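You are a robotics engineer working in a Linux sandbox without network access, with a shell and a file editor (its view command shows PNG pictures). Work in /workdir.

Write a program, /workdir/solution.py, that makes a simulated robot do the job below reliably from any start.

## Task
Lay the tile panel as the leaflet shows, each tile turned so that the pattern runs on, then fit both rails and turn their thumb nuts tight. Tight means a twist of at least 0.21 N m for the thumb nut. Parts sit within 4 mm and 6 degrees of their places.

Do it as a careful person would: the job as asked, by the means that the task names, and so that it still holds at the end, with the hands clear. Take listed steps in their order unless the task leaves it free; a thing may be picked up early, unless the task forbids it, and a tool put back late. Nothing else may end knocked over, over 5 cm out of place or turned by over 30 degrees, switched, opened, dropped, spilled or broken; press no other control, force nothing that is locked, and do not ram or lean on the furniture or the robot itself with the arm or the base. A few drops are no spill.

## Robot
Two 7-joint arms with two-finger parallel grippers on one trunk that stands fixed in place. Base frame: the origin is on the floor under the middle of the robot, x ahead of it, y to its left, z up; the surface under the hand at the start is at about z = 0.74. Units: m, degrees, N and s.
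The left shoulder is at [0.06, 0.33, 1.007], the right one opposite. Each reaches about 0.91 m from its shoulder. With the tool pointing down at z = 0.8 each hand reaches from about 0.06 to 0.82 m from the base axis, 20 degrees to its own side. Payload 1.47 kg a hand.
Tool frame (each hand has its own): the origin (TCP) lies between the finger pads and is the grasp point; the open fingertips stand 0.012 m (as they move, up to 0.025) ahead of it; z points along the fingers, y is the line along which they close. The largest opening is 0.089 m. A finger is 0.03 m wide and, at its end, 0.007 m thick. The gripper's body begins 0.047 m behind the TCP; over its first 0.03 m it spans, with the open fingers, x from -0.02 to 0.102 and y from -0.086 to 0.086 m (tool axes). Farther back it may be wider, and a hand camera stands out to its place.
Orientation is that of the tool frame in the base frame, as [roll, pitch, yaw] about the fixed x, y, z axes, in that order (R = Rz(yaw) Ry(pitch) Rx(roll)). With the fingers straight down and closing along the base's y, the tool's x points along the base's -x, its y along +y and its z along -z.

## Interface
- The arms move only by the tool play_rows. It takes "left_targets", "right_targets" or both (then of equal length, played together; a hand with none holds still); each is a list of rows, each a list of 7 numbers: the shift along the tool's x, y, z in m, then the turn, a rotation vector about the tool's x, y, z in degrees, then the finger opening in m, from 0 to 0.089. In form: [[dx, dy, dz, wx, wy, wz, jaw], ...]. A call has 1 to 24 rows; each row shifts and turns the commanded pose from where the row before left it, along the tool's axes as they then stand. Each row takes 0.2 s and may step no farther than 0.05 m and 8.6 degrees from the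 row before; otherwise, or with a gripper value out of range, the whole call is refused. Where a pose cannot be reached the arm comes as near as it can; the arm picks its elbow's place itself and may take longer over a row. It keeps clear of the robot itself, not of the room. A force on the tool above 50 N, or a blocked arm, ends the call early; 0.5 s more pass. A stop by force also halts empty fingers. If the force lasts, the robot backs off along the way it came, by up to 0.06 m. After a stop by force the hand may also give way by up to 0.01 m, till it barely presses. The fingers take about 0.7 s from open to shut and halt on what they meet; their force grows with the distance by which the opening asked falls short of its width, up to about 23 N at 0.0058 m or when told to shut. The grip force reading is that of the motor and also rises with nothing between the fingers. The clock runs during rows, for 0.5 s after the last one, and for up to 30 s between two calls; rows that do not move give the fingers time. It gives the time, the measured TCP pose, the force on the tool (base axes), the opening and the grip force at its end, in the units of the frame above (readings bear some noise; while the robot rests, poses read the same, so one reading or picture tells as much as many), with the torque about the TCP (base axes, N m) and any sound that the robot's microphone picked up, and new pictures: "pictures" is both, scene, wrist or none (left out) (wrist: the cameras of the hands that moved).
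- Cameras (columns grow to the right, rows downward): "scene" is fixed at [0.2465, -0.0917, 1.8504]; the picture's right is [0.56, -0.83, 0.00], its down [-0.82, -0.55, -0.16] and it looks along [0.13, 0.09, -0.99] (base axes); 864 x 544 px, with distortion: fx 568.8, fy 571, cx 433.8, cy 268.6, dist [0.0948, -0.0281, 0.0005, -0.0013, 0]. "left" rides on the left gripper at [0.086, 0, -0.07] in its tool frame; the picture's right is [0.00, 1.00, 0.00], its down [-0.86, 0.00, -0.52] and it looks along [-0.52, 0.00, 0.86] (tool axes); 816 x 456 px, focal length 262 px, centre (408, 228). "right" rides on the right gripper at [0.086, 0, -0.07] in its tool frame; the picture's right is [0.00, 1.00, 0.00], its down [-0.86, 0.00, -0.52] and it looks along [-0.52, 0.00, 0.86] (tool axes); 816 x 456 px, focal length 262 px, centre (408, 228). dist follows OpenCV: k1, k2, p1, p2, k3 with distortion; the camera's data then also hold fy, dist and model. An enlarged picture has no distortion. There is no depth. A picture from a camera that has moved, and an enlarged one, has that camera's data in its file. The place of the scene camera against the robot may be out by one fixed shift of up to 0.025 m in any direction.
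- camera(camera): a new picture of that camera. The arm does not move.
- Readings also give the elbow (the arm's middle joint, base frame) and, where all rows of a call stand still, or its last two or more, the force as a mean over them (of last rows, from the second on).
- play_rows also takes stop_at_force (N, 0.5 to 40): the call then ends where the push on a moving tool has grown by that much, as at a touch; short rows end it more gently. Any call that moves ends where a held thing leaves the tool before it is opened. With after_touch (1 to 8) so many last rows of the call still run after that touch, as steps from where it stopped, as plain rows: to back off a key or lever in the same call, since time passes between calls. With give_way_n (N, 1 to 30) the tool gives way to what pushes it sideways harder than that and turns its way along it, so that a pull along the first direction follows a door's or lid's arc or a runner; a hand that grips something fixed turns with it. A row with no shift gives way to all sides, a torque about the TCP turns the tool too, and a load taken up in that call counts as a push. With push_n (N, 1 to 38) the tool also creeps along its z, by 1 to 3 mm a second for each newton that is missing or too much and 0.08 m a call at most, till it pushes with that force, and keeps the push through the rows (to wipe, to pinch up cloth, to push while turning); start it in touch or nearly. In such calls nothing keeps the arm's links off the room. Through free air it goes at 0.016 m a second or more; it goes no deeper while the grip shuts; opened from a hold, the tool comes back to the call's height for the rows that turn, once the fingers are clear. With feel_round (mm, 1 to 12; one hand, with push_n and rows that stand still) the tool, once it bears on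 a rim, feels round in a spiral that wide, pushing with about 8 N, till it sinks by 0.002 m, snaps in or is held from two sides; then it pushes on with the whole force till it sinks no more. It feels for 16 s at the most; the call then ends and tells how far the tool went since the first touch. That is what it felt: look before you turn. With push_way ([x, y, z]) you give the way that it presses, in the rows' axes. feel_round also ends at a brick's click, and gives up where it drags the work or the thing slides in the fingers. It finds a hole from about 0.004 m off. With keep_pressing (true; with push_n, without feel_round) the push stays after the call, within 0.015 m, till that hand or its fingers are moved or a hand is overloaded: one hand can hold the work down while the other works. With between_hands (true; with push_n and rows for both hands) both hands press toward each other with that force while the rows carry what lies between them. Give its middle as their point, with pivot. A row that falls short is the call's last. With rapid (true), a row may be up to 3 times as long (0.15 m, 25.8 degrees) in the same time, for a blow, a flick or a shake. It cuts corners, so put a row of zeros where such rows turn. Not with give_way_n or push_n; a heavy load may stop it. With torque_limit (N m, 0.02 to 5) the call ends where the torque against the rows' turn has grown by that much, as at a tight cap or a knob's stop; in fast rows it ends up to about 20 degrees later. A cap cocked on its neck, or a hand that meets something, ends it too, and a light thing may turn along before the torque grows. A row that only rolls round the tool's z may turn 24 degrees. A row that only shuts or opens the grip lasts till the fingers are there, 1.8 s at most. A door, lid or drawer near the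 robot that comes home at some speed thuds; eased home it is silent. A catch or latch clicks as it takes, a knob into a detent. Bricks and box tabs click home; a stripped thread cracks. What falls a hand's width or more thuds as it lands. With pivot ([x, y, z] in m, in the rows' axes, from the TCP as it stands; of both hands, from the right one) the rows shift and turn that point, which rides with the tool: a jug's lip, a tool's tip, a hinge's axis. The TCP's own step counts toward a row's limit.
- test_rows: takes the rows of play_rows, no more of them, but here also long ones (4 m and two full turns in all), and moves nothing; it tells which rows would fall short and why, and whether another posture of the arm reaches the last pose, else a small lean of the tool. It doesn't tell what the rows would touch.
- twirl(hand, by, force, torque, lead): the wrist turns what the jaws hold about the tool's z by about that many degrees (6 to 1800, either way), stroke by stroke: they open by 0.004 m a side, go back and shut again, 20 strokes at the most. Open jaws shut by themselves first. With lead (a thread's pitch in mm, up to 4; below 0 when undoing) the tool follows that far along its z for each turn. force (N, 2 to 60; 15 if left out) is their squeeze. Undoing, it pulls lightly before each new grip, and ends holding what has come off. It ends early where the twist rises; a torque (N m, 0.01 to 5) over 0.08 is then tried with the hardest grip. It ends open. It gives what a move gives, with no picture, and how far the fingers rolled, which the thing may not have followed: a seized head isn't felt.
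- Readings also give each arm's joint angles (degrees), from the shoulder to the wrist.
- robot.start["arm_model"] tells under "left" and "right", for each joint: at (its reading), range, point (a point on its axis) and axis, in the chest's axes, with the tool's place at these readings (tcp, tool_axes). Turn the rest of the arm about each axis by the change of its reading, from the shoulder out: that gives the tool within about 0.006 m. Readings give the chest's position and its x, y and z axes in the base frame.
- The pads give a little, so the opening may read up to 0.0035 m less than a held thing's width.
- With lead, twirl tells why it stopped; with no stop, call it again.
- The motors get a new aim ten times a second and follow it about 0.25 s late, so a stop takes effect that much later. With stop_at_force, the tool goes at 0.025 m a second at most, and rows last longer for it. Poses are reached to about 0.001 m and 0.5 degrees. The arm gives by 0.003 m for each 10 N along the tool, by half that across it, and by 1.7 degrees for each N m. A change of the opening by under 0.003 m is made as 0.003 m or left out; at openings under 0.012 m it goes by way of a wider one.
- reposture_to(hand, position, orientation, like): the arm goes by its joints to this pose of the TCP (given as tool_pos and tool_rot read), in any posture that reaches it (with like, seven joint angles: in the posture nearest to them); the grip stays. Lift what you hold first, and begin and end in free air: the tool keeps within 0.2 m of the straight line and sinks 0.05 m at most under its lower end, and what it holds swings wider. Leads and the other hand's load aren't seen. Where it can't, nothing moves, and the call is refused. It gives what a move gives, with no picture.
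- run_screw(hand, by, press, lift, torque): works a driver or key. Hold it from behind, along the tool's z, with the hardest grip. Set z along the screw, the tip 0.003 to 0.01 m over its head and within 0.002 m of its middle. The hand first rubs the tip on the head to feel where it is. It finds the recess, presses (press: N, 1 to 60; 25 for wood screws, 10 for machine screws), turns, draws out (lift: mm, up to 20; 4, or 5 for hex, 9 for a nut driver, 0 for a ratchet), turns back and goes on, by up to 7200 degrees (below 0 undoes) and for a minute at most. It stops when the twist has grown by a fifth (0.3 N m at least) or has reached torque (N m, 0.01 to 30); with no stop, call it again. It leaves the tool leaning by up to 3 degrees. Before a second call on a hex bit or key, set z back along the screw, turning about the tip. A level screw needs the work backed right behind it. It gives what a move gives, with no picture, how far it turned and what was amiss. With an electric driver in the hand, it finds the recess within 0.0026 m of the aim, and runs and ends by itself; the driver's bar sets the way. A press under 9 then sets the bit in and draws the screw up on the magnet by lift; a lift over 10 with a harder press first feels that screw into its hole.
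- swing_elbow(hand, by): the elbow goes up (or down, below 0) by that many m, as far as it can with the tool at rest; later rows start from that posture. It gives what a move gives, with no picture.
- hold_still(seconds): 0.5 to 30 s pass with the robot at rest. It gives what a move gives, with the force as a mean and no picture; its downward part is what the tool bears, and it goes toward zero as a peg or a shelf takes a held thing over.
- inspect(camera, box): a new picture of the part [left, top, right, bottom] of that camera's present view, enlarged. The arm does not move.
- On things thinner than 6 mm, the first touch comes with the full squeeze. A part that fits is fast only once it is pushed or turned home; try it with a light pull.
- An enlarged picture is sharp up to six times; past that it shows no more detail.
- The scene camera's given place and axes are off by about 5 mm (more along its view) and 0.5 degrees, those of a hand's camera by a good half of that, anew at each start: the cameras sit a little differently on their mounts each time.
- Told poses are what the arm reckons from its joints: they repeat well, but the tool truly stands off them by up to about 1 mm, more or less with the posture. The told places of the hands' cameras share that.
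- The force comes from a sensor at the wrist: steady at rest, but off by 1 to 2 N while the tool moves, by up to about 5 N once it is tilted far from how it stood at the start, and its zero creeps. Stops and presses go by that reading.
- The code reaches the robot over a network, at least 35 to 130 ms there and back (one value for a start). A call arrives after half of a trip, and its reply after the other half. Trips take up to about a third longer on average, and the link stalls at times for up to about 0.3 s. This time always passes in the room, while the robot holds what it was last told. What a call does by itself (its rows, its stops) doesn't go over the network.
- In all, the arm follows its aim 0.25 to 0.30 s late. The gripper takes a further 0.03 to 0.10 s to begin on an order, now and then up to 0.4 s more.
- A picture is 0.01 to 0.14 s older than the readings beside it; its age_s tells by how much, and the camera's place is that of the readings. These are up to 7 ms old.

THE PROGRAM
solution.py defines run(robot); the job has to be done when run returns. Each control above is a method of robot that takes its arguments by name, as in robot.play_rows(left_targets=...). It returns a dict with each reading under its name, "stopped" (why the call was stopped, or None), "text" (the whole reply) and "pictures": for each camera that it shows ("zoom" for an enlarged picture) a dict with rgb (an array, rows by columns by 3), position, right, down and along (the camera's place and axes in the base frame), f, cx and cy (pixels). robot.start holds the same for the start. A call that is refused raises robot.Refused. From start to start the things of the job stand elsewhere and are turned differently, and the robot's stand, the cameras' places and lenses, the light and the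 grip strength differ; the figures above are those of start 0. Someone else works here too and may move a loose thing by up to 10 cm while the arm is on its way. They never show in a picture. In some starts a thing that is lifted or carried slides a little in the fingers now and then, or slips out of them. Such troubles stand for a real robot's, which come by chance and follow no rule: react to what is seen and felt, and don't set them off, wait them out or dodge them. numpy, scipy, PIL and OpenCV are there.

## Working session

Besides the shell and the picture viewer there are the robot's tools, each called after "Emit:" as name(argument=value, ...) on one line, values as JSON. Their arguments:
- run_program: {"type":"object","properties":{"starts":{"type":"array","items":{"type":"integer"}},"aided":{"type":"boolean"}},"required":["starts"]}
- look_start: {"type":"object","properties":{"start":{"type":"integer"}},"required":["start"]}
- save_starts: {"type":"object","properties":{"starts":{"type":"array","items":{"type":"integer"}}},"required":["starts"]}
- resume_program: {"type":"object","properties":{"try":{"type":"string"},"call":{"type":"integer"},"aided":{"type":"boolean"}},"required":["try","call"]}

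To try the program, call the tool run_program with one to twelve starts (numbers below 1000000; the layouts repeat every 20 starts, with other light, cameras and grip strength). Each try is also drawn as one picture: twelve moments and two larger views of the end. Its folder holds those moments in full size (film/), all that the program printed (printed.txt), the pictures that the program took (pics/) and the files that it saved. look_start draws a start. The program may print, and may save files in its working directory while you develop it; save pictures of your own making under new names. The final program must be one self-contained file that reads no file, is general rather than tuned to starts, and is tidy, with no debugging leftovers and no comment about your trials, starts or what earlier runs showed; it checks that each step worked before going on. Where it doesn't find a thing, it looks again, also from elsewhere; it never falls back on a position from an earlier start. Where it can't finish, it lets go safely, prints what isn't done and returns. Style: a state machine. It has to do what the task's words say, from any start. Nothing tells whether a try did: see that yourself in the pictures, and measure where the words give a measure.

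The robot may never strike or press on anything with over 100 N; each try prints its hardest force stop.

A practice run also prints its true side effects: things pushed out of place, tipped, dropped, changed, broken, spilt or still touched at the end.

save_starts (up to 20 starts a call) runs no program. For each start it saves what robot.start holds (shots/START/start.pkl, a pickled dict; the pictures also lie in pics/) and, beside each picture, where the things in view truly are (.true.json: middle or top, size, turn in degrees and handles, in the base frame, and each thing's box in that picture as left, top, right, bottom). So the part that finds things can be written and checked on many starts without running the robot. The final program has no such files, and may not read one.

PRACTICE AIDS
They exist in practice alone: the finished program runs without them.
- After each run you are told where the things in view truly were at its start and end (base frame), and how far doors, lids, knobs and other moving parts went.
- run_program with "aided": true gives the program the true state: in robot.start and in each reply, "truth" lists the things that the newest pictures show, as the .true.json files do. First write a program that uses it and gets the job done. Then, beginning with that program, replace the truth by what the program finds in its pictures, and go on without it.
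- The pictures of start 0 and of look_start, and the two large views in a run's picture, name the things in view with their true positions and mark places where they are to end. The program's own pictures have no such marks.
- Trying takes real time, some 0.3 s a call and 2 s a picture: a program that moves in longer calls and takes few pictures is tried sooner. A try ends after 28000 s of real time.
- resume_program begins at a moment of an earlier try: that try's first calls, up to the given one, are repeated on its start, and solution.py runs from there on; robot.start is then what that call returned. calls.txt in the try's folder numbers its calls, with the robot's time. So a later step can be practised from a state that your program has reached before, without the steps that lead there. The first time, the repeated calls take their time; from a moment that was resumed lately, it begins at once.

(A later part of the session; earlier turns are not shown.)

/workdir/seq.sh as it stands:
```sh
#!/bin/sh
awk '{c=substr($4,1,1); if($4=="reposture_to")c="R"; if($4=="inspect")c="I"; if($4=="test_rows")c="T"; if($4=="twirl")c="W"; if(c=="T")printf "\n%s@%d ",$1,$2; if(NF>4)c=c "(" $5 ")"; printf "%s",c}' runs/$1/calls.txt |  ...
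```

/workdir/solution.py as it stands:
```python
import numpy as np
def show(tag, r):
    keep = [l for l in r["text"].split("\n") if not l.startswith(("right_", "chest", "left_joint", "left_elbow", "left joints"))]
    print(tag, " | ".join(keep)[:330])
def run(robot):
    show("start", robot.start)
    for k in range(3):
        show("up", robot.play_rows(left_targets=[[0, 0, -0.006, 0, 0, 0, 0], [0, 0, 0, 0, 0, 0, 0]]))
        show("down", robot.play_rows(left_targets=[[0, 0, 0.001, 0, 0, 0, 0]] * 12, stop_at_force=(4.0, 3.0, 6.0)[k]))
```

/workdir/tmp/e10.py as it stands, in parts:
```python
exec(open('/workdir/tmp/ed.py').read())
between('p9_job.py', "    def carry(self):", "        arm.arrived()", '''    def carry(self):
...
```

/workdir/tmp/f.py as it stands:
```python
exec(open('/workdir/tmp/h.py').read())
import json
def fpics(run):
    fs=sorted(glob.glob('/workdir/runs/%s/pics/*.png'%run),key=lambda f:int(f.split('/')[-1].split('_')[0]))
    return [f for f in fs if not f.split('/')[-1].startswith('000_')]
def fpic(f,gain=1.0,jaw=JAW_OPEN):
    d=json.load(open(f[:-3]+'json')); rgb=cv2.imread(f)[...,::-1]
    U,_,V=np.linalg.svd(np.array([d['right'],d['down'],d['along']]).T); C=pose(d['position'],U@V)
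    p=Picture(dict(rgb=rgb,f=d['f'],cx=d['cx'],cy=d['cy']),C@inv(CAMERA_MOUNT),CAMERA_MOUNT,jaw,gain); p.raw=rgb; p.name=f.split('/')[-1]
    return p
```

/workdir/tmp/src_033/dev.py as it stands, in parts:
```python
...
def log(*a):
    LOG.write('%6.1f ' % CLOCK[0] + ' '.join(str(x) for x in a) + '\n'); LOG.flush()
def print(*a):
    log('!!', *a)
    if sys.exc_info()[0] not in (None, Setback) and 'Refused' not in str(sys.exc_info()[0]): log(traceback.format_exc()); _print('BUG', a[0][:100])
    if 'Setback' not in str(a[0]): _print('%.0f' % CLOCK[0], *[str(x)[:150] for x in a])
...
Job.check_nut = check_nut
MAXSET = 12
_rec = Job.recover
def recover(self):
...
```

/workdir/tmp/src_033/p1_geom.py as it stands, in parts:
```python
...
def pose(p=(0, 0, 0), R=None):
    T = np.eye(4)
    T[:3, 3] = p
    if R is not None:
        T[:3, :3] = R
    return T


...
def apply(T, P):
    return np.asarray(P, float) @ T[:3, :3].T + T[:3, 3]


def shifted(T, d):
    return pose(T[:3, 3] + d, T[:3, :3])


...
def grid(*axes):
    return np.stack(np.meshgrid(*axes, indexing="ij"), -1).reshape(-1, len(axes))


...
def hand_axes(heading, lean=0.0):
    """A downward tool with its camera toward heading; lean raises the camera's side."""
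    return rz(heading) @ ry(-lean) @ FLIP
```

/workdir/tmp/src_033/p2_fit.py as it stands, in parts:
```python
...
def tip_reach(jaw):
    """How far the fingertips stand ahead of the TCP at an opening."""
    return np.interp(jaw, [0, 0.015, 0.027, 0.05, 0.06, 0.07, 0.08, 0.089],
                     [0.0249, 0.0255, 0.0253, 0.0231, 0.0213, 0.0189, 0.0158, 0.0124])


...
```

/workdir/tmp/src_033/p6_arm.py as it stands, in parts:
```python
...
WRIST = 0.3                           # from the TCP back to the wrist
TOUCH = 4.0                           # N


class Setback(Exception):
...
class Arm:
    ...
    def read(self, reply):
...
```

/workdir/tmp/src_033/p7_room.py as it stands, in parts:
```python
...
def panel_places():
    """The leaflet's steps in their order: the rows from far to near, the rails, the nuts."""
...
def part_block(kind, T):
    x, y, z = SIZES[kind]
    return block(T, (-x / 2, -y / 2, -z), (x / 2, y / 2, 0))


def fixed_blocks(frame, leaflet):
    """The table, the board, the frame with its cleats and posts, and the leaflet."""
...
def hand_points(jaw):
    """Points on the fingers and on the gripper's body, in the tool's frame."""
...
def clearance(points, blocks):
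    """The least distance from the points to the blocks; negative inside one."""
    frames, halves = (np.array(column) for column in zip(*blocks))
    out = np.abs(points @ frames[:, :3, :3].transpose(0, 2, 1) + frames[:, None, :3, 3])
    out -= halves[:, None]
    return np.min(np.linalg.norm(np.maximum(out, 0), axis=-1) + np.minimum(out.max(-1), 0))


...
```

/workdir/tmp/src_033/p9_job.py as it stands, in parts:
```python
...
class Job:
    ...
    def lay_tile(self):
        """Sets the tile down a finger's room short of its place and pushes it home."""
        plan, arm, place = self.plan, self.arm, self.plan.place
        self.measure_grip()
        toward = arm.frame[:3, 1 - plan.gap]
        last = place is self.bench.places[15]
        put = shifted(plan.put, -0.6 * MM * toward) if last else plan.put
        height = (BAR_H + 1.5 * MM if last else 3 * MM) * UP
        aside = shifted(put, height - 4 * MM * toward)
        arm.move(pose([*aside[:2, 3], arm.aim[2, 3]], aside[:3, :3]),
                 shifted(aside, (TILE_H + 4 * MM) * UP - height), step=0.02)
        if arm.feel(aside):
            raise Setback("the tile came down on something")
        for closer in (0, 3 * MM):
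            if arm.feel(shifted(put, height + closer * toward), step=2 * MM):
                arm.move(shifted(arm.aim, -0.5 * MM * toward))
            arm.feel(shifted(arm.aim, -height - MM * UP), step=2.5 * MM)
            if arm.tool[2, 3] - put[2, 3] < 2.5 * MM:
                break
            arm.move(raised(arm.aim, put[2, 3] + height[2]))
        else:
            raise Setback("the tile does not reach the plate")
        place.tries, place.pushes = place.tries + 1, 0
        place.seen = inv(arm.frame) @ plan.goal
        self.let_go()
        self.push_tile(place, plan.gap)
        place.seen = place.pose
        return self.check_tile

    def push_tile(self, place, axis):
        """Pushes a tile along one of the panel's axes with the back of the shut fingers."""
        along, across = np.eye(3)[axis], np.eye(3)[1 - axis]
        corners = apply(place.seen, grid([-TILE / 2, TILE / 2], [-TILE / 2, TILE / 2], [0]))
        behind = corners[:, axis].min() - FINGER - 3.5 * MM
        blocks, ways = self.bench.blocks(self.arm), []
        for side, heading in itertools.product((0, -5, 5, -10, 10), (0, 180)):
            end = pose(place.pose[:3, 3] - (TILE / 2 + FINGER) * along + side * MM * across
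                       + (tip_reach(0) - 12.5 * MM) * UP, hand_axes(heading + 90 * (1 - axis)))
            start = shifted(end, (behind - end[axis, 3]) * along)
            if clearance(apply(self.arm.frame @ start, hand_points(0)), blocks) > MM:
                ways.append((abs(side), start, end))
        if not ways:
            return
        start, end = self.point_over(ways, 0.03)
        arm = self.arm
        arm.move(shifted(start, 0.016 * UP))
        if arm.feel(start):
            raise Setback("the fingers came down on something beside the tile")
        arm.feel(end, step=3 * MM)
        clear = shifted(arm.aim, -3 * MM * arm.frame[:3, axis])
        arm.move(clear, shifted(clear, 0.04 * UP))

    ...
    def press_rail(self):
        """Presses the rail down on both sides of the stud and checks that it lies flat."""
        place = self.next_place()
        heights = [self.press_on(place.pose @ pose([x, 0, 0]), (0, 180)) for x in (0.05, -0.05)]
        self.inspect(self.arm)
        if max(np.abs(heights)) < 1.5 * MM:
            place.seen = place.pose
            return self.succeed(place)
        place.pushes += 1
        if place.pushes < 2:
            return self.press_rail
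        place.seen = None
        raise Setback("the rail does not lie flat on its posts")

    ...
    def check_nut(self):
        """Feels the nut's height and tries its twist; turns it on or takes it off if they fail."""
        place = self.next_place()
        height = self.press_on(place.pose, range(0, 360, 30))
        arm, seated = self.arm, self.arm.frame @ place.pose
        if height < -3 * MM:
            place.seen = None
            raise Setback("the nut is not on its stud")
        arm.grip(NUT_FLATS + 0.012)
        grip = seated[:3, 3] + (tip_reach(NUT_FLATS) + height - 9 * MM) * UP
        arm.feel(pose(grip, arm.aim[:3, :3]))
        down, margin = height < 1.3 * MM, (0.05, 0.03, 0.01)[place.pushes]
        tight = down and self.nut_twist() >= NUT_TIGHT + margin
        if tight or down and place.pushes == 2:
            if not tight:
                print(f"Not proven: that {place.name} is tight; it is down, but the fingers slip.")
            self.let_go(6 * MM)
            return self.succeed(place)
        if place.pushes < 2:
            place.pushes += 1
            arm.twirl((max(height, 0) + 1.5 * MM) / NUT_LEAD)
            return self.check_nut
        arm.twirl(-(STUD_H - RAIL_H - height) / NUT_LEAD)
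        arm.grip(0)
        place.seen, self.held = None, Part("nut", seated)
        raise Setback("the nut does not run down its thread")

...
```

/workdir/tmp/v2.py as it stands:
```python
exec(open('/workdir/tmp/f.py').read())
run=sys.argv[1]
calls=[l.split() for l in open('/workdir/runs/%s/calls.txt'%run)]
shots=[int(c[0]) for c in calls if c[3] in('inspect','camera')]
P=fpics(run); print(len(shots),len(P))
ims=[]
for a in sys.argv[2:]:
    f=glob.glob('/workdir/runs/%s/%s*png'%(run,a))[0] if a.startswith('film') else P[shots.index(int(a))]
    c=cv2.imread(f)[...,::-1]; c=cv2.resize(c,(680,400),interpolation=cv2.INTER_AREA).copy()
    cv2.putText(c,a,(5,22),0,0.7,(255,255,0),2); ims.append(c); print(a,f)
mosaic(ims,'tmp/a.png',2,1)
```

Emit:
resume_program(try="033_start168", call=32)

```text
start 168: the program ran to its end; ended at 58 s after 6 calls; force stops 0; side effects: pn base is still touched; picture: runs/039_start168/film.png
truly, at the start (base frame, m): little red tile middle [0.486, 0.314, 0.76], turned -145.0 degrees; little blue tile middle [0.377, 0.226, 0.76], turned 126.0 degrees; little blue tile middle [0.306, 0.145, 0.76], turned -3.0 degrees; little red tile middle [0.268, -0.237, 0.76], turned -19.0 degrees; little blue tile middle [0.306, -0.333, 0.76], turned -92.0 degrees; little orange tile middle [0.28, -0.413, 0.76], turned 113.0 degrees; little orange tile middle [0.388, 0.145, 0.76], turned -92.0 degrees; little blue tile middle [0.388, -0.333, 0.76], turned 88.0 degrees; little blue tile middle [0.47, 0.145, 0.76], turned -3.0 degrees; little orange tile middle [0.47, -0.333, 0.76], turned 88.0 degrees; little orange tile middle [0.47, -0.245, 0.76], turned 178.0 degrees; little blue tile middle [0.445, 0.405,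 0.748], turned 118.0 degrees; little red tile middle [0.272, 0.248, 0.76], turned -107.0 degrees; little blue tile middle [0.408, 0.313, 0.76], turned 84.0 degrees; little blue tile middle [0.388, -0.245, 0.76], turned -90.0 degrees; little red tile middle [0.406, -0.46, 0.76], turned -27.0 degrees
truly, at the end (base frame, m): little red tile middle [0.486, 0.314, 0.76], turned -145.0 degrees; little blue tile middle [0.377, 0.226, 0.76], turned 126.0 degrees; little blue tile middle [0.306, 0.145, 0.76], turned -3.0 degrees; little red tile middle [0.268, -0.237, 0.76], turned -19.0 degrees; little blue tile middle [0.306, -0.333, 0.76], turned -92.0 degrees; little orange tile middle [0.28, -0.413, 0.76], turned 113.0 degrees; little orange tile middle [0.388, 0.145, 0.76], turned -92.0 degrees; little blue tile middle [0.388, -0.333, 0.76], turned 88.0 degrees; little blue tile middle [0.47, 0.145, 0.76], turned -3.0 degrees; little orange tile middle [0.47, -0.333, 0.76], turned 88.0 degrees; little orange tile middle [0.47, -0.245, 0.76], turned 178.0 degrees; little blue tile middle [0.445, 0.405, 0.748], turned 118.0 degrees; little red tile middle [0.272, 0.248, 0.76], turned -107.0 degrees; little blue tile middle [0.408, 0.313, 0.76], turned 84.0 degrees; little blue tile middle [0.388, -0.245, 0.76], turned -90.0 degrees; little red tile middle [0.406, -0.46, 0.76], turned -27.0 degrees
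start time: 47.0 | left_tool_pos: [0.4281, -0.0471, 0.7872] | left_tool_rot: [179.9, 0.0, -0.1] | left_wrist_force: [0.1, 0.2, 0.8] | left_torque: [0.0, 0.04, 0.0] | left_grip_width: 0.0 | left_grasp_force: 14.3 | stopped in row 13 (left hand): the force on the tool changed by as much as was asked; the commanded pose now lies on the r
up time: 48.0 | left_tool_pos: [0.4277, -0.0467, 0.7931] | left_tool_rot: [179.9, -0.1, -0.1] | left_wrist_force: [0.0, 0.0, -0.1] | left_torque: [-0.01, 0.0, -0.01] | left_grip_width: 0.0 | left_grasp_force: 14.3
down time: 50.4 | left_tool_pos: [0.428, -0.0469, 0.787] | left_tool_rot: [179.9, -0.1, -0.1] | left_wrist_force: [0.2, -0.2, 0.2] | left_torque: [0.02, 0.02, 0.01] | left_grip_width: 0.0 | left_grasp_force: 14.5 | stopped in row 9 (left hand): the force on the tool changed by as much as was asked; the commanded pose now lies on the 
up time: 51.4 | left_tool_pos: [0.4277, -0.0468, 0.7932] | left_tool_rot: [179.9, -0.1, -0.1] | left_wrist_force: [0.1, 0.1, -0.1] | left_torque: [-0.02, 0.01, -0.01] | left_grip_width: 0.0 | left_grasp_force: 13.9
down time: 53.9 | left_tool_pos: [0.4279, -0.0471, 0.787] | left_tool_rot: [179.9, -0.1, -0.1] | left_wrist_force: [0.0, 0.1, 0.5] | left_torque: [0.0, 0.01, 0.0] | left_grip_width: 0.0 | left_grasp_force: 14.3 | stopped in row 9 (left hand): the force on the tool changed by as much as was asked; the commanded pose now lies on the ro
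up time: 54.9 | left_tool_pos: [0.4279, -0.0468, 0.7931] | left_tool_rot: [179.9, -0.1, -0.1] | left_wrist_force: [0.0, -0.1, 0.0] | left_torque: [0.01, -0.01, 0.0] | left_grip_width: 0.0 | left_grasp_force: 13.9
down time: 57.6 | left_tool_pos: [0.4278, -0.0473, 0.7871] | left_tool_rot: [179.9, -0.1, -0.1] | left_wrist_force: [-0.1, 0.2, 0.7] | left_torque: [0.01, 0.01, -0.01] | left_grip_width: 0.0 | left_grasp_force: 14.5 | stopped in row 11 (left hand): the force on the tool changed by as much as was asked; the commanded pose now lies on
```

```bash
cd /workdir && cp tmp/solution_033.py solution.py && for s in 169 163 167; do cat runs/033_start$s/printed.txt | cut -c1-200; ./seq.sh 033_start$s; done
```

```text
Setback in approach: the part is no longer where it was
Setback in lay_tile: the tile came down on something
The panel is laid and fastened.
RpRpIRpIRpIRpIRpIRpIpRpIpRpIpRppppRpcRpRpIRpIRpIRpIRpIRpIpRpIpRpIpRppppRpIRpRpIRpI
83@129 TpppppppIpppppppppppppRpIRpIppRpIRpIRpI
122@196 TpppppppIpppppppppppppRpIRpI
150@248 TpppppppIpppppppppppppRpIRpRpI
180@300 TpppppppIpppppppppppppRpIRpRpI
210@352 TpppppppIpppppppppppppRpIRpRpI
240@404 TpppppppppppRpIRpIRpRpI
263@444 TpppppppIpppppppppppppRpIRpRpI
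293@493 TpppppppIpppppppppppppRpIRpI
321@543 TpppppppIpppppppppppppRpIRpRpI
351@594 TpppppppIpppppppppppppRpIRpRpI
381@641 TpppppppIpppppppppppppRpIRpI
409@689 TpppppppIpppppppppppppRpIRpI
437@738 TpppppppIpppppppppppppRpIRpRpI
467@788 TppppppppIpppppppppppppRpIRpI
496@840 TppppppppIpppppppppppppRpIRppppppRpIRpRpI
537@911 TpppppppIpppppRpIRpRpI
588@993 TppppppppIpppppppppppppRpIRpI
617@1038 TpppppppIpppppppppppppRpIRpRpI
647@1088 TpppppppIpppppppppppppRpIRpIpRpIpRpI
683@1151 TpppppppIppWWWppppppppppppRpRpIpRpIpRpI
722@1362 TpppppppIppWWWppppppppppppppppppppppppRpIRp

Setback in approach: the part is no longer where it was
Setback in approach: the left arm did not arrive: it fell short
The panel is laid and fastened.
RpRpIRpIRpIRpIRpIRpIpRpIpRpIpRppppRpcRpRpIRpIRpIRpIRpIRpIpRpIpRpIpRppppRpIRpRpIRpI
83@124 TpppppppIpppppppppppppRpIRpI
138@216 TpppppppIpppppppppppppRpIRpI
166@263 TpppppppIpppppppppppppRpIRpI
194@313 TpppppppIpppppppppppppRpIRpIppRpIRpIRpI
233@374 TpppppppIpppppppppppppRpIRppppppRpIRpRpI
273@438 TpppppppIpppppppppppppRpIRpI
301@490 TpppppppIpppppppppppppRpIRpRpI
331@539 TpppppppIpppppppppppppRpIRpI
359@583 TpppppppIpppppppppppppRpIRpRpI
389@632 TpppppppIpppppppppppppRpIRpI
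417@679 TpppppppIpppppppppppppRpIRpRpI
447@724 TpppppppIpppppppppppppRpIRpI
475@771 TpppppppIpppppppppppppRpIRpI
503@820 TpppppppIpppppppppppppRpIRpRpI
533@870 TpppppppIpppppppppppppRpIRpI
590@963 TpppppppIpppppppppppppRpIRpIpRpIpRpRpIpRpIpRpI
636@1035 TpppppppIppWWWppppppppppppppppppppppppRpRpppRpIRpIpRpIpRpI
694@1276 TpRpI
699@1286 TpppppppppppRpIRpIRpIRpIpRpIpRpI
731@1332 TpppppppIpppWWWppppppppppppppppppppppppppppppppppppppppRpIRp

Setback in carry: the right arm did not arrive: stopped in row 8 (right hand): the held thing left the tool; the commanded pose is now the measured one
Setback in carry: the right arm did not arrive: stopped in row 8 (right hand): the held thing left the tool; the commanded pose is now the measured one
Setback in carry: the right arm did not arrive: stopped in row 3 (right hand): the held thing left the tool; the commanded pose is now the measured one
Setback in carry: the left arm did not arrive: stopped in row 4 (left hand): the held thing left the tool; the commanded pose is now the measured one
Setback in carry: the left arm did not arrive: stopped in row 4 (left hand): the held thing left the tool; the commanded pose is now the measured one
Setback in approach: it found no way there; nothing moved
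Setback in approach: it found no way there; nothing moved
Setback in approach: it found no way there; nothing moved
Setback in carry: the left arm did not arrive: stopped in row 5 (left hand): the held thing left the tool; the commanded pose is now the measured one
The panel is laid and fastened.
RpRpIRpIRpIRpIRpIRpIpRpIpRpIpRppppRpcRpRpIRpIRpIRpIRpIRpIpRpIpRpIpRppppRpIRpRpIRpRpI
85@128 TpppppppppppRpIRpIRpIRpRpI
111@169 TpppppppIpppppppppppppRpIRpRpI
141@218 TppppppppRpIRpIRpI
159@247 TppppppppIpppppppppppppRpIRpI
188@295 TpppppppIpppppppppppppRpIRpI
216@339 TpppppppIpppppppppppppRpIRpRpI
246@385 TpppppppIpppppppppppppRpIRppppppRpIRpRpI
286@447 TpppppppppRpIRpI
302@477 TpppppppRpIRpI
343@532 TpppppppIpppppppppppppRpIRpI
371@576 TpppppppIpppppppppppppRpIRppppppRpIRpRpI
411@637 TpppppppRpIRpI
425@662 TpppppppIpppppppppppppRpIRpRpI
455@710 TpppppppIpppppppppppppRpIRpRpI
485@761 TpppppppIpppppppppppppRpIRpRpI
515@811 TpppppppIpppppppppppppRpIRpRpI
545@862 TpppppppIpppppppppppppRpIRpI
573@909 TpppppppRpIRpI
587@931 TpppppppIpppppppppppppRpIRpI
615@977 TpppppppIpppppppppppppRpIpRpIpRpIpRpIRpI
655@1042 TpppppppppppppRpIRpIRpRpI
680@1095 TpppppppIpppppppppppppRpIRpI
708@1140 TpppppppIpppppppppppppRpIRpRpIpppppRpIRpI
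749@1203 TpppppppIpppppppppppppRpIRpRpIpRpIpRpI
787@1264 TpppppppIppWWWpppppppppppppppppppppppRpRpIpRpIpRpI
837@1480 TppppppppRpIRpIpRpIpRpI
860@1513 TpppppppIpppWWWppppppppppppppppppppppppppppppppppppppppRpIRp
```

```bash
cd /workdir && sed -n 537,590p runs/033_start169/calls.txt | awk '{printf "%s:%s:%s ", $1,$2,substr($4,1,4)}'; echo; python - <<'EOF'
calls=[l.split() for l in open('/workdir/runs/033_start169/calls.txt')]
print([int(c[0]) for c in calls if c[3] in('inspect','camera') and 525<int(c[0])<615])
EOF
```

```text
537:911.6:test 538:913.4:play 539:915.3:play 540:916.9:play 541:918.3:play 542:919.6:play 543:925.8:play 544:926.7:play 545:926.8:insp 546:928.3:play 547:930.4:play 548:931.5:play 549:932.5:play 550:934.4:play 551:938.8:repo 552:940.5:play 553:940.7:insp 554:946.0:repo 555:947.1:play 556:949.8:repo 557:951.0:play 558:951.2:insp 559:951.7:test 560:952.8:play 561:954.7:play 562:956.2:play 563:957.6:play 564:959.0:play 565:959.8:play 566:960.0:insp 567:961.5:play 568:963.2:play 569:964.3:play 570:965.6:play 571:966.9:play 572:968.1:play 573:969.5:play 574:970.6:play 575:971.7:play 576:973.3:play 577:975.8:play 578:977.4:play 579:978.7:play 580:980.8:repo 581:982.4:play 582:982.6:insp 583:986.7:repo 584:988.6:play 585:991.7:repo 586:993.0:play 587:993.1:insp 588:993.5:test 589:994.5:play 590:996.4:play 
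[531, 536, 545, 553, 558, 566, 582, 587, 597, 613]
```

```bash
cd /workdir && python tmp/v2.py 033_start169 531 536 545 553 558 566
```

```text
92 92
531 /workdir/runs/033_start169/pics/584_zoom.png
536 /workdir/runs/033_start169/pics/589_zoom.png
545 /workdir/runs/033_start169/pics/599_zoom.png
553 /workdir/runs/033_start169/pics/607_zoom.png
558 /workdir/runs/033_start169/pics/612_zoom.png
566 /workdir/runs/033_start169/pics/620_zoom.png
```

View /workdir/tmp/a.png

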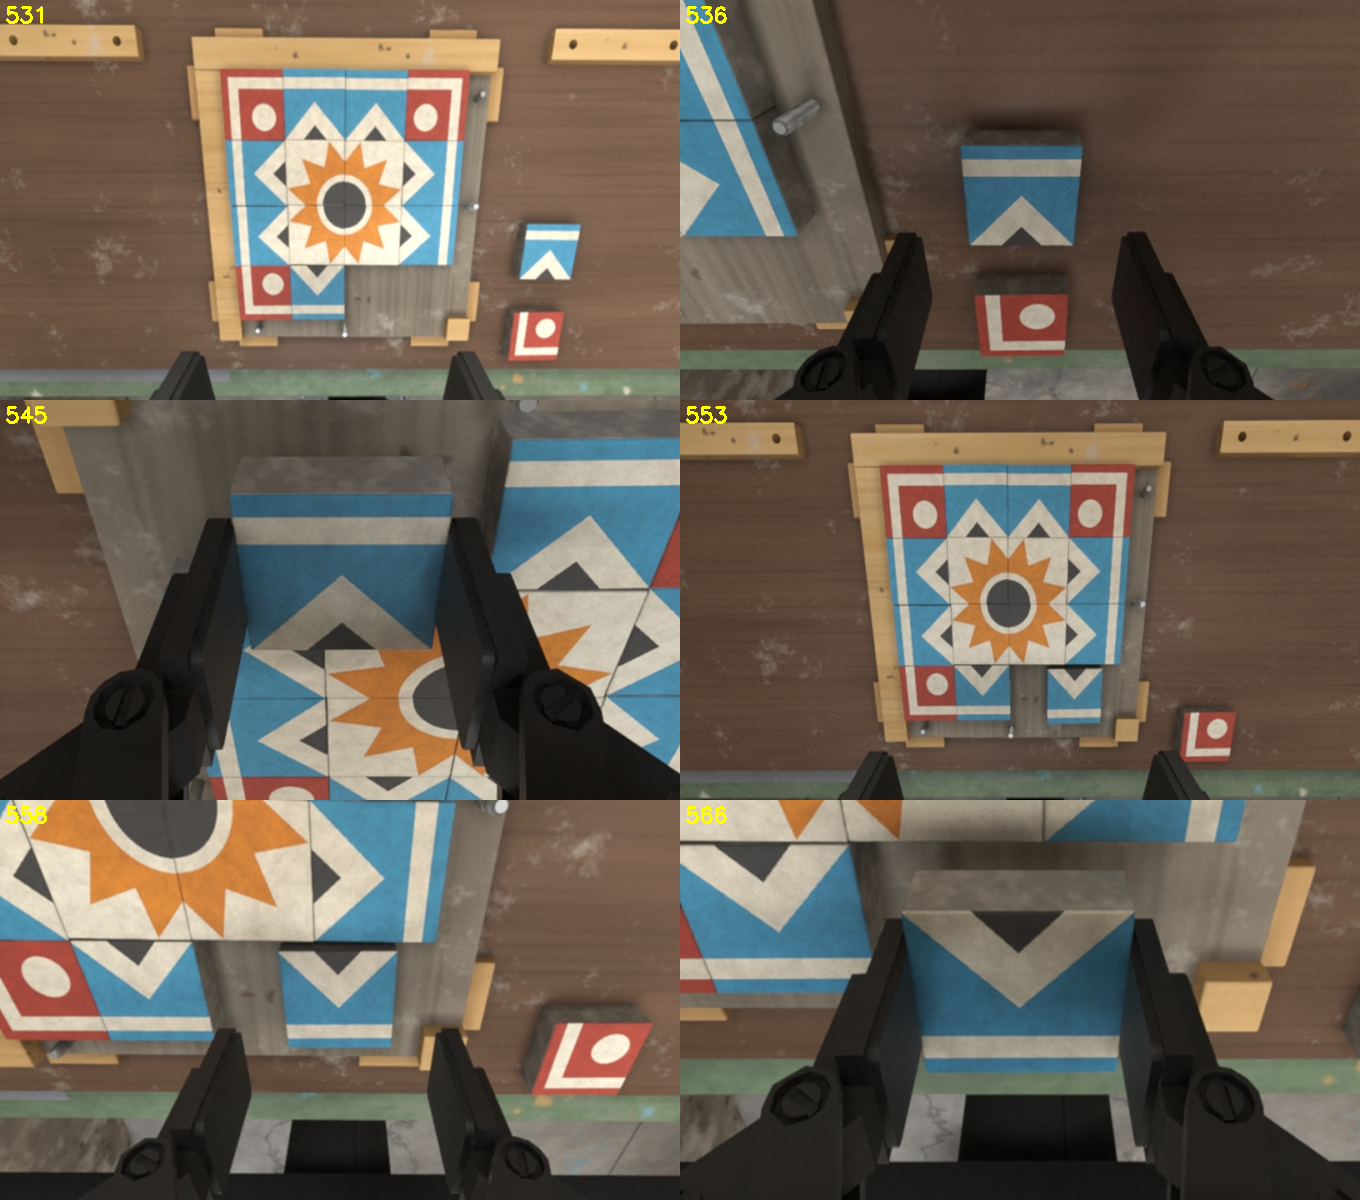

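```bash
cd /workdir && cat tmp/ed.py && python - <<'EOF'
exec(open('/workdir/tmp/ed.py').read())
import re
def rep(f,a,b):
    s=open(f).read(); assert s.count(a)==1,(a,s.count(a)); open(f,'w').write(s.replace(a,b))
rep('src/p6_arm.py','TOUCH = 4.0                           # N\n','TOUCH = 4.0                           # N\nFEEL_ERROR = 3 * MM                   # how far heights felt in two postures may disagree\n')
f='src/p9_job.py'
rep(f,'if arm.tool[2, 3] - put[2, 3] < 2.5 * MM:','if arm.tool[2, 3] - put[2, 3] < FEEL_ERROR:')
rep(f,'(0, -5, 5, -10, 10), (0, 180)','(0, -5, 5, -13, 13), (0, 180)')
rep(f,'if max(np.abs(heights)) < 1.5 * MM:','if max(np.abs(heights)) < FEEL_ERROR:')
rep(f,'if height < -3 * MM:','if height < -FEEL_ERROR:')
rep(f,'down, margin = height < 1.3 * MM,','down, margin = height < FEEL_ERROR,')
EOF
cat > tmp/c41.py <<'EOF'
exec(open('/workdir/tmp/f.py').read())
frame=pose([0.428,-0.05,0.764]); P=panel_places()
for n,place in enumerate(P[:16]):
    out=[]
    for axis in (0,1):
      for off in (2,4):
        along, across = np.eye(3)[axis], np.eye(3)[1 - axis]
        seen=shifted(place.pose,-off*MM*along)
        blocks=fixed_blocks(frame,None)+[part_block(p.kind,frame@p.pose) for p in P[:n]]+[part_block(place.kind,frame@seen)]
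        corners = apply(seen, grid([-TILE / 2, TILE / 2], [-TILE / 2, TILE / 2], [0]))
        behind = corners[:, axis].min() - FINGER - 3.5 * MM
        ok=[]
        for side in (0,-5,5,-10,10,-13,13):
            end = pose(place.pose[:3, 3] - (TILE / 2 + FINGER) * along + side * MM * across + (tip_reach(0) - 12.5 * MM) * UP, hand_axes(90 * (1 - axis)))
            start = shifted(end, (behind - end[axis, 3]) * along)
            c=clearance(apply(frame @ start, hand_points(0)), blocks)
            if c>MM: ok.append('%d(%.1f)'%(side,c*1e3))
        out.append('ax%d/%d: %s'%(axis,off,' '.join(ok[:3])))
    print(n,' | '.join(out))
EOF
./build.sh final; python tmp/c41.py
```

```text
def sub(p,*pairs):
    p='/workdir/src/'+p; s=open(p).read()
    for a,b in pairs:
        assert s.count(a)==1,(p,s.count(a),a)
        s=s.replace(a,b)
    open(p,'w').write(s)
def between(p,a,b,new):
    p='/workdir/src/'+p; s=open(p).read()
    i=s.index(a); j=s.index(b,i+1) if b else len(s)
    open(p,'w').write(s[:i]+new+s[j:])
2142 solution.py
0 ax0/2: 0(3.5) -5(3.5) 5(3.5) | ax0/4: 0(3.5) -5(3.5) 5(3.5) | ax1/2: 0(3.5) -5(3.5) 5(3.5) | ax1/4: 0(3.5) -5(3.5) 5(3.5)
1 ax0/2: 0(3.5) -5(3.5) 5(3.5) | ax0/4: 0(3.5) -5(3.5) 5(3.5) | ax1/2: 0(3.5) -5(3.5) 5(3.5) | ax1/4: 0(3.5) -5(3.5) 5(3.5)
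2 ax0/2: 0(3.5) -5(3.5) 5(3.5) | ax0/4: 0(3.5) -5(3.5) 5(3.5) | ax1/2: 0(3.5) -5(3.5) 5(3.5) | ax1/4: 0(3.5) -5(3.5) 5(3.5)
3 ax0/2: 0(3.5) -5(3.5) 5(3.5) | ax0/4: 0(3.5) -5(3.5) 5(3.5) | ax1/2: -13(3.5) | ax1/4: -13(3.5)
4 ax0/2: 0(3.5) -5(3.5) 5(3.5) | ax0/4: 0(3.5) -5(3.5) 5(3.5) | ax1/2: 0(3.5) -5(3.5) 5(3.5) | ax1/4: 0(3.5) -5(3.5) 5(3.5)
5 ax0/2: 0(3.5) -5(3.5) 5(3.5) | ax0/4: 0(3.5) -5(3.5) 5(3.5) | ax1/2: 0(3.5) -5(3.5) 5(3.5) | ax1/4: 0(3.5) -5(3.5) 5(3.5)
6 ax0/2: 0(3.5) -5(3.5) 5(3.5) | ax0/4: 0(3.5) -5(3.5) 5(3.5) | ax1/2: 0(3.5) -5(3.5) 5(3.5) | ax1/4: 0(3.5) -5(3.5) 5(3.5)
7 ax0/2: 0(3.5) -5(3.5) 5(3.5) | ax0/4: 0(3.5) -5(3.5) 5(3.5) | ax1/2: 0(3.5) -5(2.9) 5(3.5) | ax1/4: 0(3.5) -5(2.9) 5(3.5)
8 ax0/2: 0(3.5) -5(3.5) 5(3.5) | ax0/4: 0(3.5) -5(3.5) 5(3.5) | ax1/2: 0(3.5) -5(3.5) 5(3.5) | ax1/4: 0(3.5) -5(3.5) 5(3.5)
9 ax0/2: 0(3.5) -5(3.5) 5(3.5) | ax0/4: 0(3.5) -5(3.5) 5(3.5) | ax1/2: 0(3.5) -5(3.5) 5(3.5) | ax1/4: 0(3.5) -5(3.5) 5(3.5)
10 ax0/2: 0(3.5) -5(3.5) 5(3.5) | ax0/4: 0(3.5) -5(3.5) 5(3.5) | ax1/2: 0(3.5) -5(3.5) 5(3.5) | ax1/4: 0(3.5) -5(3.5) 5(3.5)
11 ax0/2: 0(3.5) -5(3.5) 5(3.5) | ax0/4: 0(3.5) -5(3.5) 5(3.5) | ax1/2: 0(3.5) -5(3.5) 5(1.5) | ax1/4: 0(3.5) -5(3.5) 5(1.5)
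12 ax0/2: -13(3.5) | ax0/4: -13(3.5) | ax1/2: 0(3.5) -5(3.5) 5(3.5) | ax1/4: 0(3.5) -5(3.5) 5(3.5)
13 ax0/2: 0(3.5) -5(2.9) 5(3.5) | ax0/4: 0(3.5) -5(2.9) 5(3.5) | ax1/2: 0(3.5) -5(3.5) 5(3.5) | ax1/4: 0(3.5) -5(3.5) 5(3.5)
14 ax0/2: 0(3.5) -5(3.5) 5(1.5) | ax0/4: 0(3.5) -5(3.5) 5(1.5) | ax1/2: 0(3.5) -5(3.5) 5(3.5) | ax1/4: 0(3.5) -5(3.5) 5(3.5)
15 ax0/2: 0(3.5) -5(3.5) 5(3.5) | ax0/4: 0(3.5) -5(3.5) 5(3.5) | ax1/2: 0(3.5) -5(3.5) 5(3.5) | ax1/4: 0(3.5) -5(3.5) 5(3.5)
```

```bash
cd /workdir && cp src/dev.py tmp/dev_keep.py && python - <<'EOF'
s=open('/workdir/src/dev.py').read()
s=s.replace("MAXSET = 12\n","""_lay = Job.lay_tile
@functools.wraps(_lay)
def lay_tile(self):
    p = self.plan
    if p.place in (self.bench.places[3], self.bench.places[12]) and not p.place.tries:
        p.goal = shifted(p.goal, -2.5 * MM * self.arm.frame[:3, 1 - p.gap]); log('BIAS')
    return _lay(self)
Job.lay_tile = lay_tile
MAXSET = 14
""")
open('/workdir/src/dev.py','w').write(s)
EOF
./build.sh
```

```text
2320 solution.py
```

Emit:
run_program(starts=[168,161,163,133,135,139])

```text
start 168: the program ran to its end; ended at 1705 s after 882 calls; force stops 0; side effects: none; picture: runs/040_start168/film.png
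truly, at the start (base frame, m): little red tile middle [0.486, 0.314, 0.76], turned -145.0 degrees; little blue tile middle [0.377, 0.226, 0.76], turned 126.0 degrees; little blue tile middle [0.306, 0.145, 0.76], turned -3.0 degrees; little red tile middle [0.268, -0.237, 0.76], turned -19.0 degrees; little blue tile middle [0.306, -0.333, 0.76], turned -92.0 degrees; little orange tile middle [0.28, -0.413, 0.76], turned 113.0 degrees; little orange tile middle [0.388, 0.145, 0.76], turned -92.0 degrees; little blue tile middle [0.388, -0.333, 0.76], turned 88.0 degrees; little blue tile middle [0.47, 0.145, 0.76], turned -3.0 degrees; little orange tile middle [0.47, -0.333, 0.76], turned 88.0 degrees; little orange tile middle [0.47, -0.245, 0.76], turned 178.0 degrees; little blue tile middle [0.445, 0.405, 0.748], turned 118.0 degrees; little red tile middle [0.272, 0.248, 0.76], turned -107.0 degrees; little blue tile middle [0.408, 0.313, 0.76], turned 84.0 degrees; little blue tile middle [0.388, -0.245, 0.76], turned -90.0 degrees; little red tile middle [0.406, -0.46, 0.76], turned -27.0 degrees
truly, at the end (base frame, m): little red tile middle [0.353, 0.027, 0.772], turned 0.0 degrees; little blue tile middle [0.403, 0.027, 0.772], turned 0.0 degrees; little blue tile middle [0.454, 0.026, 0.772], turned -1.0 degrees; little red tile middle [0.352, -0.124, 0.772], turned 90.0 degrees; little blue tile middle [0.453, -0.126, 0.772], turned 180.0 degrees; little orange tile middle [0.403, -0.074, 0.772], turned 90.0 degrees; little orange tile middle [0.403, -0.023, 0.772], turned 0.0 degrees; little blue tile middle [0.504, -0.024, 0.772], turned -90.0 degrees; little blue tile middle [0.352, -0.023, 0.772], turned 90.0 degrees; little orange tile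 middle [0.454, -0.024, 0.772], turned -90.0 degrees; little orange tile middle [0.454, -0.076, 0.772], turned 180.0 degrees; little blue tile middle [0.353, -0.074, 0.772], turned 89.0 degrees; little red tile middle [0.504, -0.126, 0.772], turned 179.0 degrees; little blue tile middle [0.403, -0.124, 0.772], turned 180.0 degrees; little blue tile middle [0.504, -0.074, 0.772], turned -90.0 degrees; little red tile middle [0.504, 0.026, 0.772], turned -90.0 degrees
1705 The panel is laid and fastened.

start 161: the program ran to its end; ended at 1600 s after 806 calls; force stops 0; side effects: none; picture: runs/040_start161/film.png
truly, at the start (base frame, m): little red tile middle [0.395, 0.439, 0.76], turned 130.0 degrees; little blue tile middle [0.379, 0.551, 0.748], turned -101.0 degrees; little blue tile middle [0.444, 0.309, 0.76], turned -98.0 degrees; little red tile middle [0.406, -0.095, 0.76], turned 1.0 degrees; little blue tile middle [0.384, -0.227, 0.76], turned 96.0 degrees; little orange tile middle [0.407, -0.334, 0.756], turned -75.0 degrees; little orange tile middle [0.742, 0.36, 0.748], turned -125.0 degrees; little blue tile middle [0.566, -0.341, 0.755], turned -19.0 degrees; little blue tile middle [0.57, 0.295, 0.76], turned -3.0 degrees; little orange tile middle [0.588, -0.213, 0.76], turned 102.0 degrees; little orange tile middle [0.582, -0.1, 0.76], turned 91.0 degrees; little blue tile middle [0.581, 0.395, 0.76], turned 30.0 degrees; little red tile middle [0.351, 0.338, 0.756], turned 176.0 degrees; little blue tile middle [0.481, 0.438, 0.76], turned 156.0 degrees; little blue tile middle [0.496, -0.107, 0.76], turned 52.0 degrees; little red tile middle [0.498, -0.251, 0.76], turned 90.0 degrees
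truly, at the end (base frame, m): little red tile middle [0.604, 0.177, 0.772], turned -90.0 degrees; little blue tile middle [0.604, 0.076, 0.772], turned -90.0 degrees; little blue tile middle [0.604, 0.126, 0.772], turned -89.0 degrees; little red tile middle [0.605, 0.025, 0.772], turned 180.0 degrees; little blue tile middle [0.554, 0.026, 0.772], turned 180.0 degrees; little orange tile middle [0.553, 0.126, 0.772], turned -90.0 degrees; little orange tile middle [0.503, 0.075, 0.772], turned 90.0 degrees; little blue tile middle [0.452, 0.075, 0.772], turned 90.0 degrees; little blue tile middle [0.503, 0.176, 0.772], turned 0.0 degrees; little orange tile middle [0.554, 0.076, 0.772], turned -180.0 degrees; little orange tile middle [0.503, 0.125, 0.772], turned 0.0 degrees; little blue tile middle [0.503, 0.024, 0.772], turned -180.0 degrees; little red tile middle [0.453, 0.024, 0.772], turned 90.0 degrees; little blue tile middle [0.553, 0.176, 0.772], turned 0.0 degrees; little blue tile middle [0.453, 0.125, 0.772], turned 90.0 degrees; little red tile middle [0.452, 0.176, 0.772], turned 1.0 degrees
1600 The panel is laid and fastened.

start 163: the program ran to its end; ended at 1531 s after 772 calls; force stops 0; side effects: none; picture: runs/040_start163/film.png
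truly, at the start (base frame, m): little red tile middle [0.401, 0.391, 0.76], turned -109.0 degrees; little blue tile middle [0.401, 0.475, 0.76], turned -163.0 degrees; little blue tile middle [0.323, 0.278, 0.76], turned -168.0 degrees; little red tile middle [0.308, -0.107, 0.76], turned 13.0 degrees; little blue tile middle [0.272, -0.222, 0.76], turned 177.0 degrees; little orange tile middle [0.299, -0.334, 0.756], turned 15.0 degrees; little orange tile middle [0.448, 0.296, 0.76], turned -132.0 degrees; little blue tile middle [0.388, -0.183, 0.76], turned 88.0 degrees; little blue tile middle [0.539, 0.292, 0.76], turned 171.0 degrees; little orange tile middle [0.395, -0.328, 0.758], turned -159.0 degrees; little orange tile middle [0.47, -0.095, 0.76], turned 178.0 degrees; little blue tile middle [0.513, 0.558, 0.748], turned 150.0 degrees; little red tile middle [0.306, 0.383, 0.76], turned 179.0 degrees; little blue tile middle [0.341, 0.554, 0.754], turned -33.0 degrees; little blue tile middle [0.388, -0.095, 0.76], turned -90.0 degrees; little red tile middle [0.621, -0.21, 0.754], turned 76.0 degrees
truly, at the end (base frame, m): little red tile middle [0.504, 0.025, 0.772], turned 179.0 degrees; little blue tile middle [0.504, 0.076, 0.772], turned -90.0 degrees; little blue tile middle [0.504, 0.126, 0.772], turned -90.0 degrees; little red tile middle [0.353, 0.176, 0.772], turned 0.0 degrees; little blue tile middle [0.353, 0.076, 0.772], turned 90.0 degrees; little orange tile middle [0.454, 0.076, 0.772], turned -180.0 degrees; little orange tile middle [0.454, 0.126, 0.772], turned -90.0 degrees; little blue tile middle [0.454, 0.025, 0.772], turned 180.0 degrees; little blue tile middle [0.404, 0.176, 0.772], turned 0.0 degrees; little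 orange tile middle [0.403, 0.075, 0.772], turned 90.0 degrees; little orange tile middle [0.404, 0.126, 0.772], turned 0.0 degrees; little blue tile middle [0.353, 0.126, 0.772], turned 90.0 degrees; little red tile middle [0.504, 0.177, 0.772], turned -90.0 degrees; little blue tile middle [0.454, 0.177, 0.772], turned 0.0 degrees; little blue tile middle [0.404, 0.025, 0.772], turned -180.0 degrees; little red tile middle [0.353, 0.025, 0.772], turned 90.0 degrees
1531 The panel is laid and fastened.

start 133: the program ran to its end; ended at 1646 s after 793 calls; force stops 0; side effects: none; picture: runs/040_start133/film.png
truly, at the start (base frame, m): little red tile middle [0.306, 0.421, 0.76], turned -89.0 degrees; little blue tile middle [0.459, 0.474, 0.759], turned 102.0 degrees; little blue tile middle [0.315, 0.257, 0.76], turned -163.0 degrees; little red tile middle [0.282, -0.155, 0.76], turned -160.0 degrees; little blue tile middle [0.306, -0.233, 0.76], turned -92.0 degrees; little orange tile middle [0.266, -0.364, 0.76], turned -46.0 degrees; little orange tile middle [0.615, 0.373, 0.755], turned 81.0 degrees; little blue tile middle [0.388, -0.233, 0.76], turned 88.0 degrees; little blue tile middle [0.494, 0.247, 0.76], turned -5.0 degrees; little orange tile middle [0.615, -0.252, 0.755], turned 13.0 degrees; little orange tile middle [0.445, -0.141, 0.76], turned -145.0 degrees; little blue tile middle [0.486, 0.356, 0.76], turned -146.0 degrees; little red tile middle [0.313, 0.346, 0.76], turned 95.0 degrees; little blue tile middle [0.359, 0.499, 0.754], turned 42.0 degrees; little blue tile middle [0.257, -0.07, 0.758], turned 179.0 degrees; little red tile middle [0.461, -0.263, 0.76], turned -77.0 degrees
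truly, at the end (base frame, m): little red tile middle [0.504, 0.126, 0.772], turned -90.0 degrees; little blue tile middle [0.353, 0.026, 0.772], turned 90.0 degrees; little blue tile middle [0.504, 0.076, 0.772], turned -90.0 degrees; little red tile middle [0.504, -0.025, 0.772], turned 180.0 degrees; little blue tile middle [0.504, 0.025, 0.772], turned -90.0 degrees; little orange tile middle [0.403, 0.026, 0.772], turned 90.0 degrees; little orange tile middle [0.454, 0.025, 0.772], turned 180.0 degrees; little blue tile middle [0.454, -0.025, 0.772], turned 180.0 degrees; little blue tile middle [0.403, -0.025, 0.772], turned 180.0 degrees; little orange tile middle [0.404, 0.076, 0.772], turned 0.0 degrees; little orange tile middle [0.454, 0.076, 0.772], turned -90.0 degrees; little blue tile middle [0.403, 0.127, 0.772], turned 0.0 degrees; little red tile middle [0.353, 0.127, 0.772], turned 0.0 degrees; little blue tile middle [0.353, 0.076, 0.772], turned 90.0 degrees; little blue tile middle [0.454, 0.126, 0.772], turned 0.0 degrees; little red tile middle [0.353, -0.025, 0.772], turned 89.0 degrees
1646 The panel is laid and fastened.

start 135: the program ran to its end; ended at 1623 s after 801 calls; force stops 0; side effects: none; picture: runs/040_start135/film.png
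truly, at the start (base frame, m): little red tile middle [0.409, 0.287, 0.759], turned 41.0 degrees; little blue tile middle [0.583, 0.204, 0.76], turned 48.0 degrees; little blue tile middle [0.403, 0.102, 0.757], turned 176.0 degrees; little red tile middle [0.537, -0.286, 0.76], turned 52.0 degrees; little blue tile middle [0.598, -0.381, 0.76], turned 148.0 degrees; little orange tile middle [0.759, -0.406, 0.755], turned -96.0 degrees; little orange tile middle [0.491, 0.101, 0.76], turned -102.0 degrees; little blue tile middle [0.428, -0.5, 0.76], turned -105.0 degrees; little blue tile middle [0.593, 0.362, 0.748], turned -27.0 degrees; little orange tile middle [0.675, -0.537, 0.756], turned 49.0 degrees; little orange tile middle [0.633, -0.291, 0.76], turned 151.0 degrees; little blue tile middle [0.62, 0.113, 0.76], turned 30.0 degrees; little red tile middle [0.456, 0.183, 0.76], turned 179.0 degrees; little blue tile middle [0.494, 0.331, 0.757], turned -142.0 degrees; little blue tile middle [0.455, -0.374, 0.76], turned 105.0 degrees; little red tile middle [0.538, -0.471, 0.76], turned -93.0 degrees
truly, at the end (base frame, m): little red tile middle [0.654, -0.023, 0.772], turned -90.0 degrees; little blue tile middle [0.503, -0.074, 0.772], turned 90.0 degrees; little blue tile middle [0.604, -0.175, 0.772], turned 180.0 degrees; little red tile middle [0.654, -0.175, 0.772], turned 179.0 degrees; little blue tile middle [0.604, -0.023, 0.772], turned 0.0 degrees; little orange tile middle [0.554, -0.125, 0.772], turned 90.0 degrees; little orange tile middle [0.604, -0.124, 0.772], turned 180.0 degrees; little blue tile middle [0.654, -0.124, 0.772], turned -90.0 degrees; little blue tile middle [0.553, -0.175, 0.772], turned 180.0 degrees; little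 orange tile middle [0.553, -0.074, 0.772], turned 0.0 degrees; little orange tile middle [0.604, -0.074, 0.772], turned -90.0 degrees; little blue tile middle [0.503, -0.124, 0.772], turned 90.0 degrees; little red tile middle [0.503, -0.175, 0.772], turned 89.0 degrees; little blue tile middle [0.553, -0.024, 0.772], turned 0.0 degrees; little blue tile middle [0.654, -0.074, 0.772], turned -90.0 degrees; little red tile middle [0.503, -0.024, 0.772], turned 0.0 degrees
1623 The panel is laid and fastened.

start 139: the program ran to its end; ended at 1639 s after 868 calls; force stops 0; side effects: none; picture: runs/040_start139/film.png
truly, at the start (base frame, m): little red tile middle [0.388, 0.448, 0.76], turned 43.0 degrees; little blue tile middle [0.47, 0.379, 0.76], turned 154.0 degrees; little blue tile middle [0.366, 0.25, 0.76], turned -119.0 degrees; little red tile middle [0.356, -0.077, 0.758], turned 8.0 degrees; little blue tile middle [0.406, -0.233, 0.76], turned -92.0 degrees; little orange tile middle [0.359, -0.307, 0.759], turned 38.0 degrees; little orange tile middle [0.488, 0.245, 0.76], turned -92.0 degrees; little blue tile middle [0.488, -0.233, 0.76], turned 88.0 degrees; little blue tile middle [0.57, 0.245, 0.76], turned -3.0 degrees; little orange tile middle [0.57, -0.233, 0.76], turned 88.0 degrees; little orange tile middle [0.57, -0.145, 0.76], turned 178.0 degrees; little blue tile middle [0.59, 0.321, 0.76], turned -46.0 degrees; little red tile middle [0.501, 0.492, 0.754], turned 88.0 degrees; little blue tile middle [0.58, 0.505, 0.748], turned 179.0 degrees; little blue tile middle [0.447, -0.14, 0.76], turned -105.0 degrees; little red tile middle [0.718, -0.231, 0.754], turned -95.0 degrees
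truly, at the end (base frame, m): little red tile middle [0.604, 0.127, 0.772], turned -90.0 degrees; little blue tile middle [0.604, 0.026, 0.772], turned -90.0 degrees; little blue tile middle [0.604, 0.076, 0.772], turned -90.0 degrees; little red tile middle [0.452, -0.025, 0.772], turned 90.0 degrees; little blue tile middle [0.554, -0.026, 0.772], turned 179.0 degrees; little orange tile middle [0.554, 0.026, 0.772], turned -180.0 degrees; little orange tile middle [0.554, 0.076, 0.772], turned -90.0 degrees; little blue tile middle [0.453, 0.076, 0.772], turned 90.0 degrees; little blue tile middle [0.554, 0.126, 0.772], turned 0.0 degrees; little orange tile middle [0.503, 0.076, 0.772], turned 0.0 degrees; little orange tile middle [0.503, 0.026, 0.772], turned 90.0 degrees; little blue tile middle [0.503, 0.126, 0.772], turned 0.0 degrees; little red tile middle [0.604, -0.025, 0.772], turned 179.0 degrees; little blue tile middle [0.453, 0.026, 0.772], turned 90.0 degrees; little blue tile middle [0.503, -0.024, 0.772], turned 179.0 degrees; little red tile middle [0.453, 0.127, 0.772], turned 0.0 degrees
1639 The panel is laid and fastened.
```

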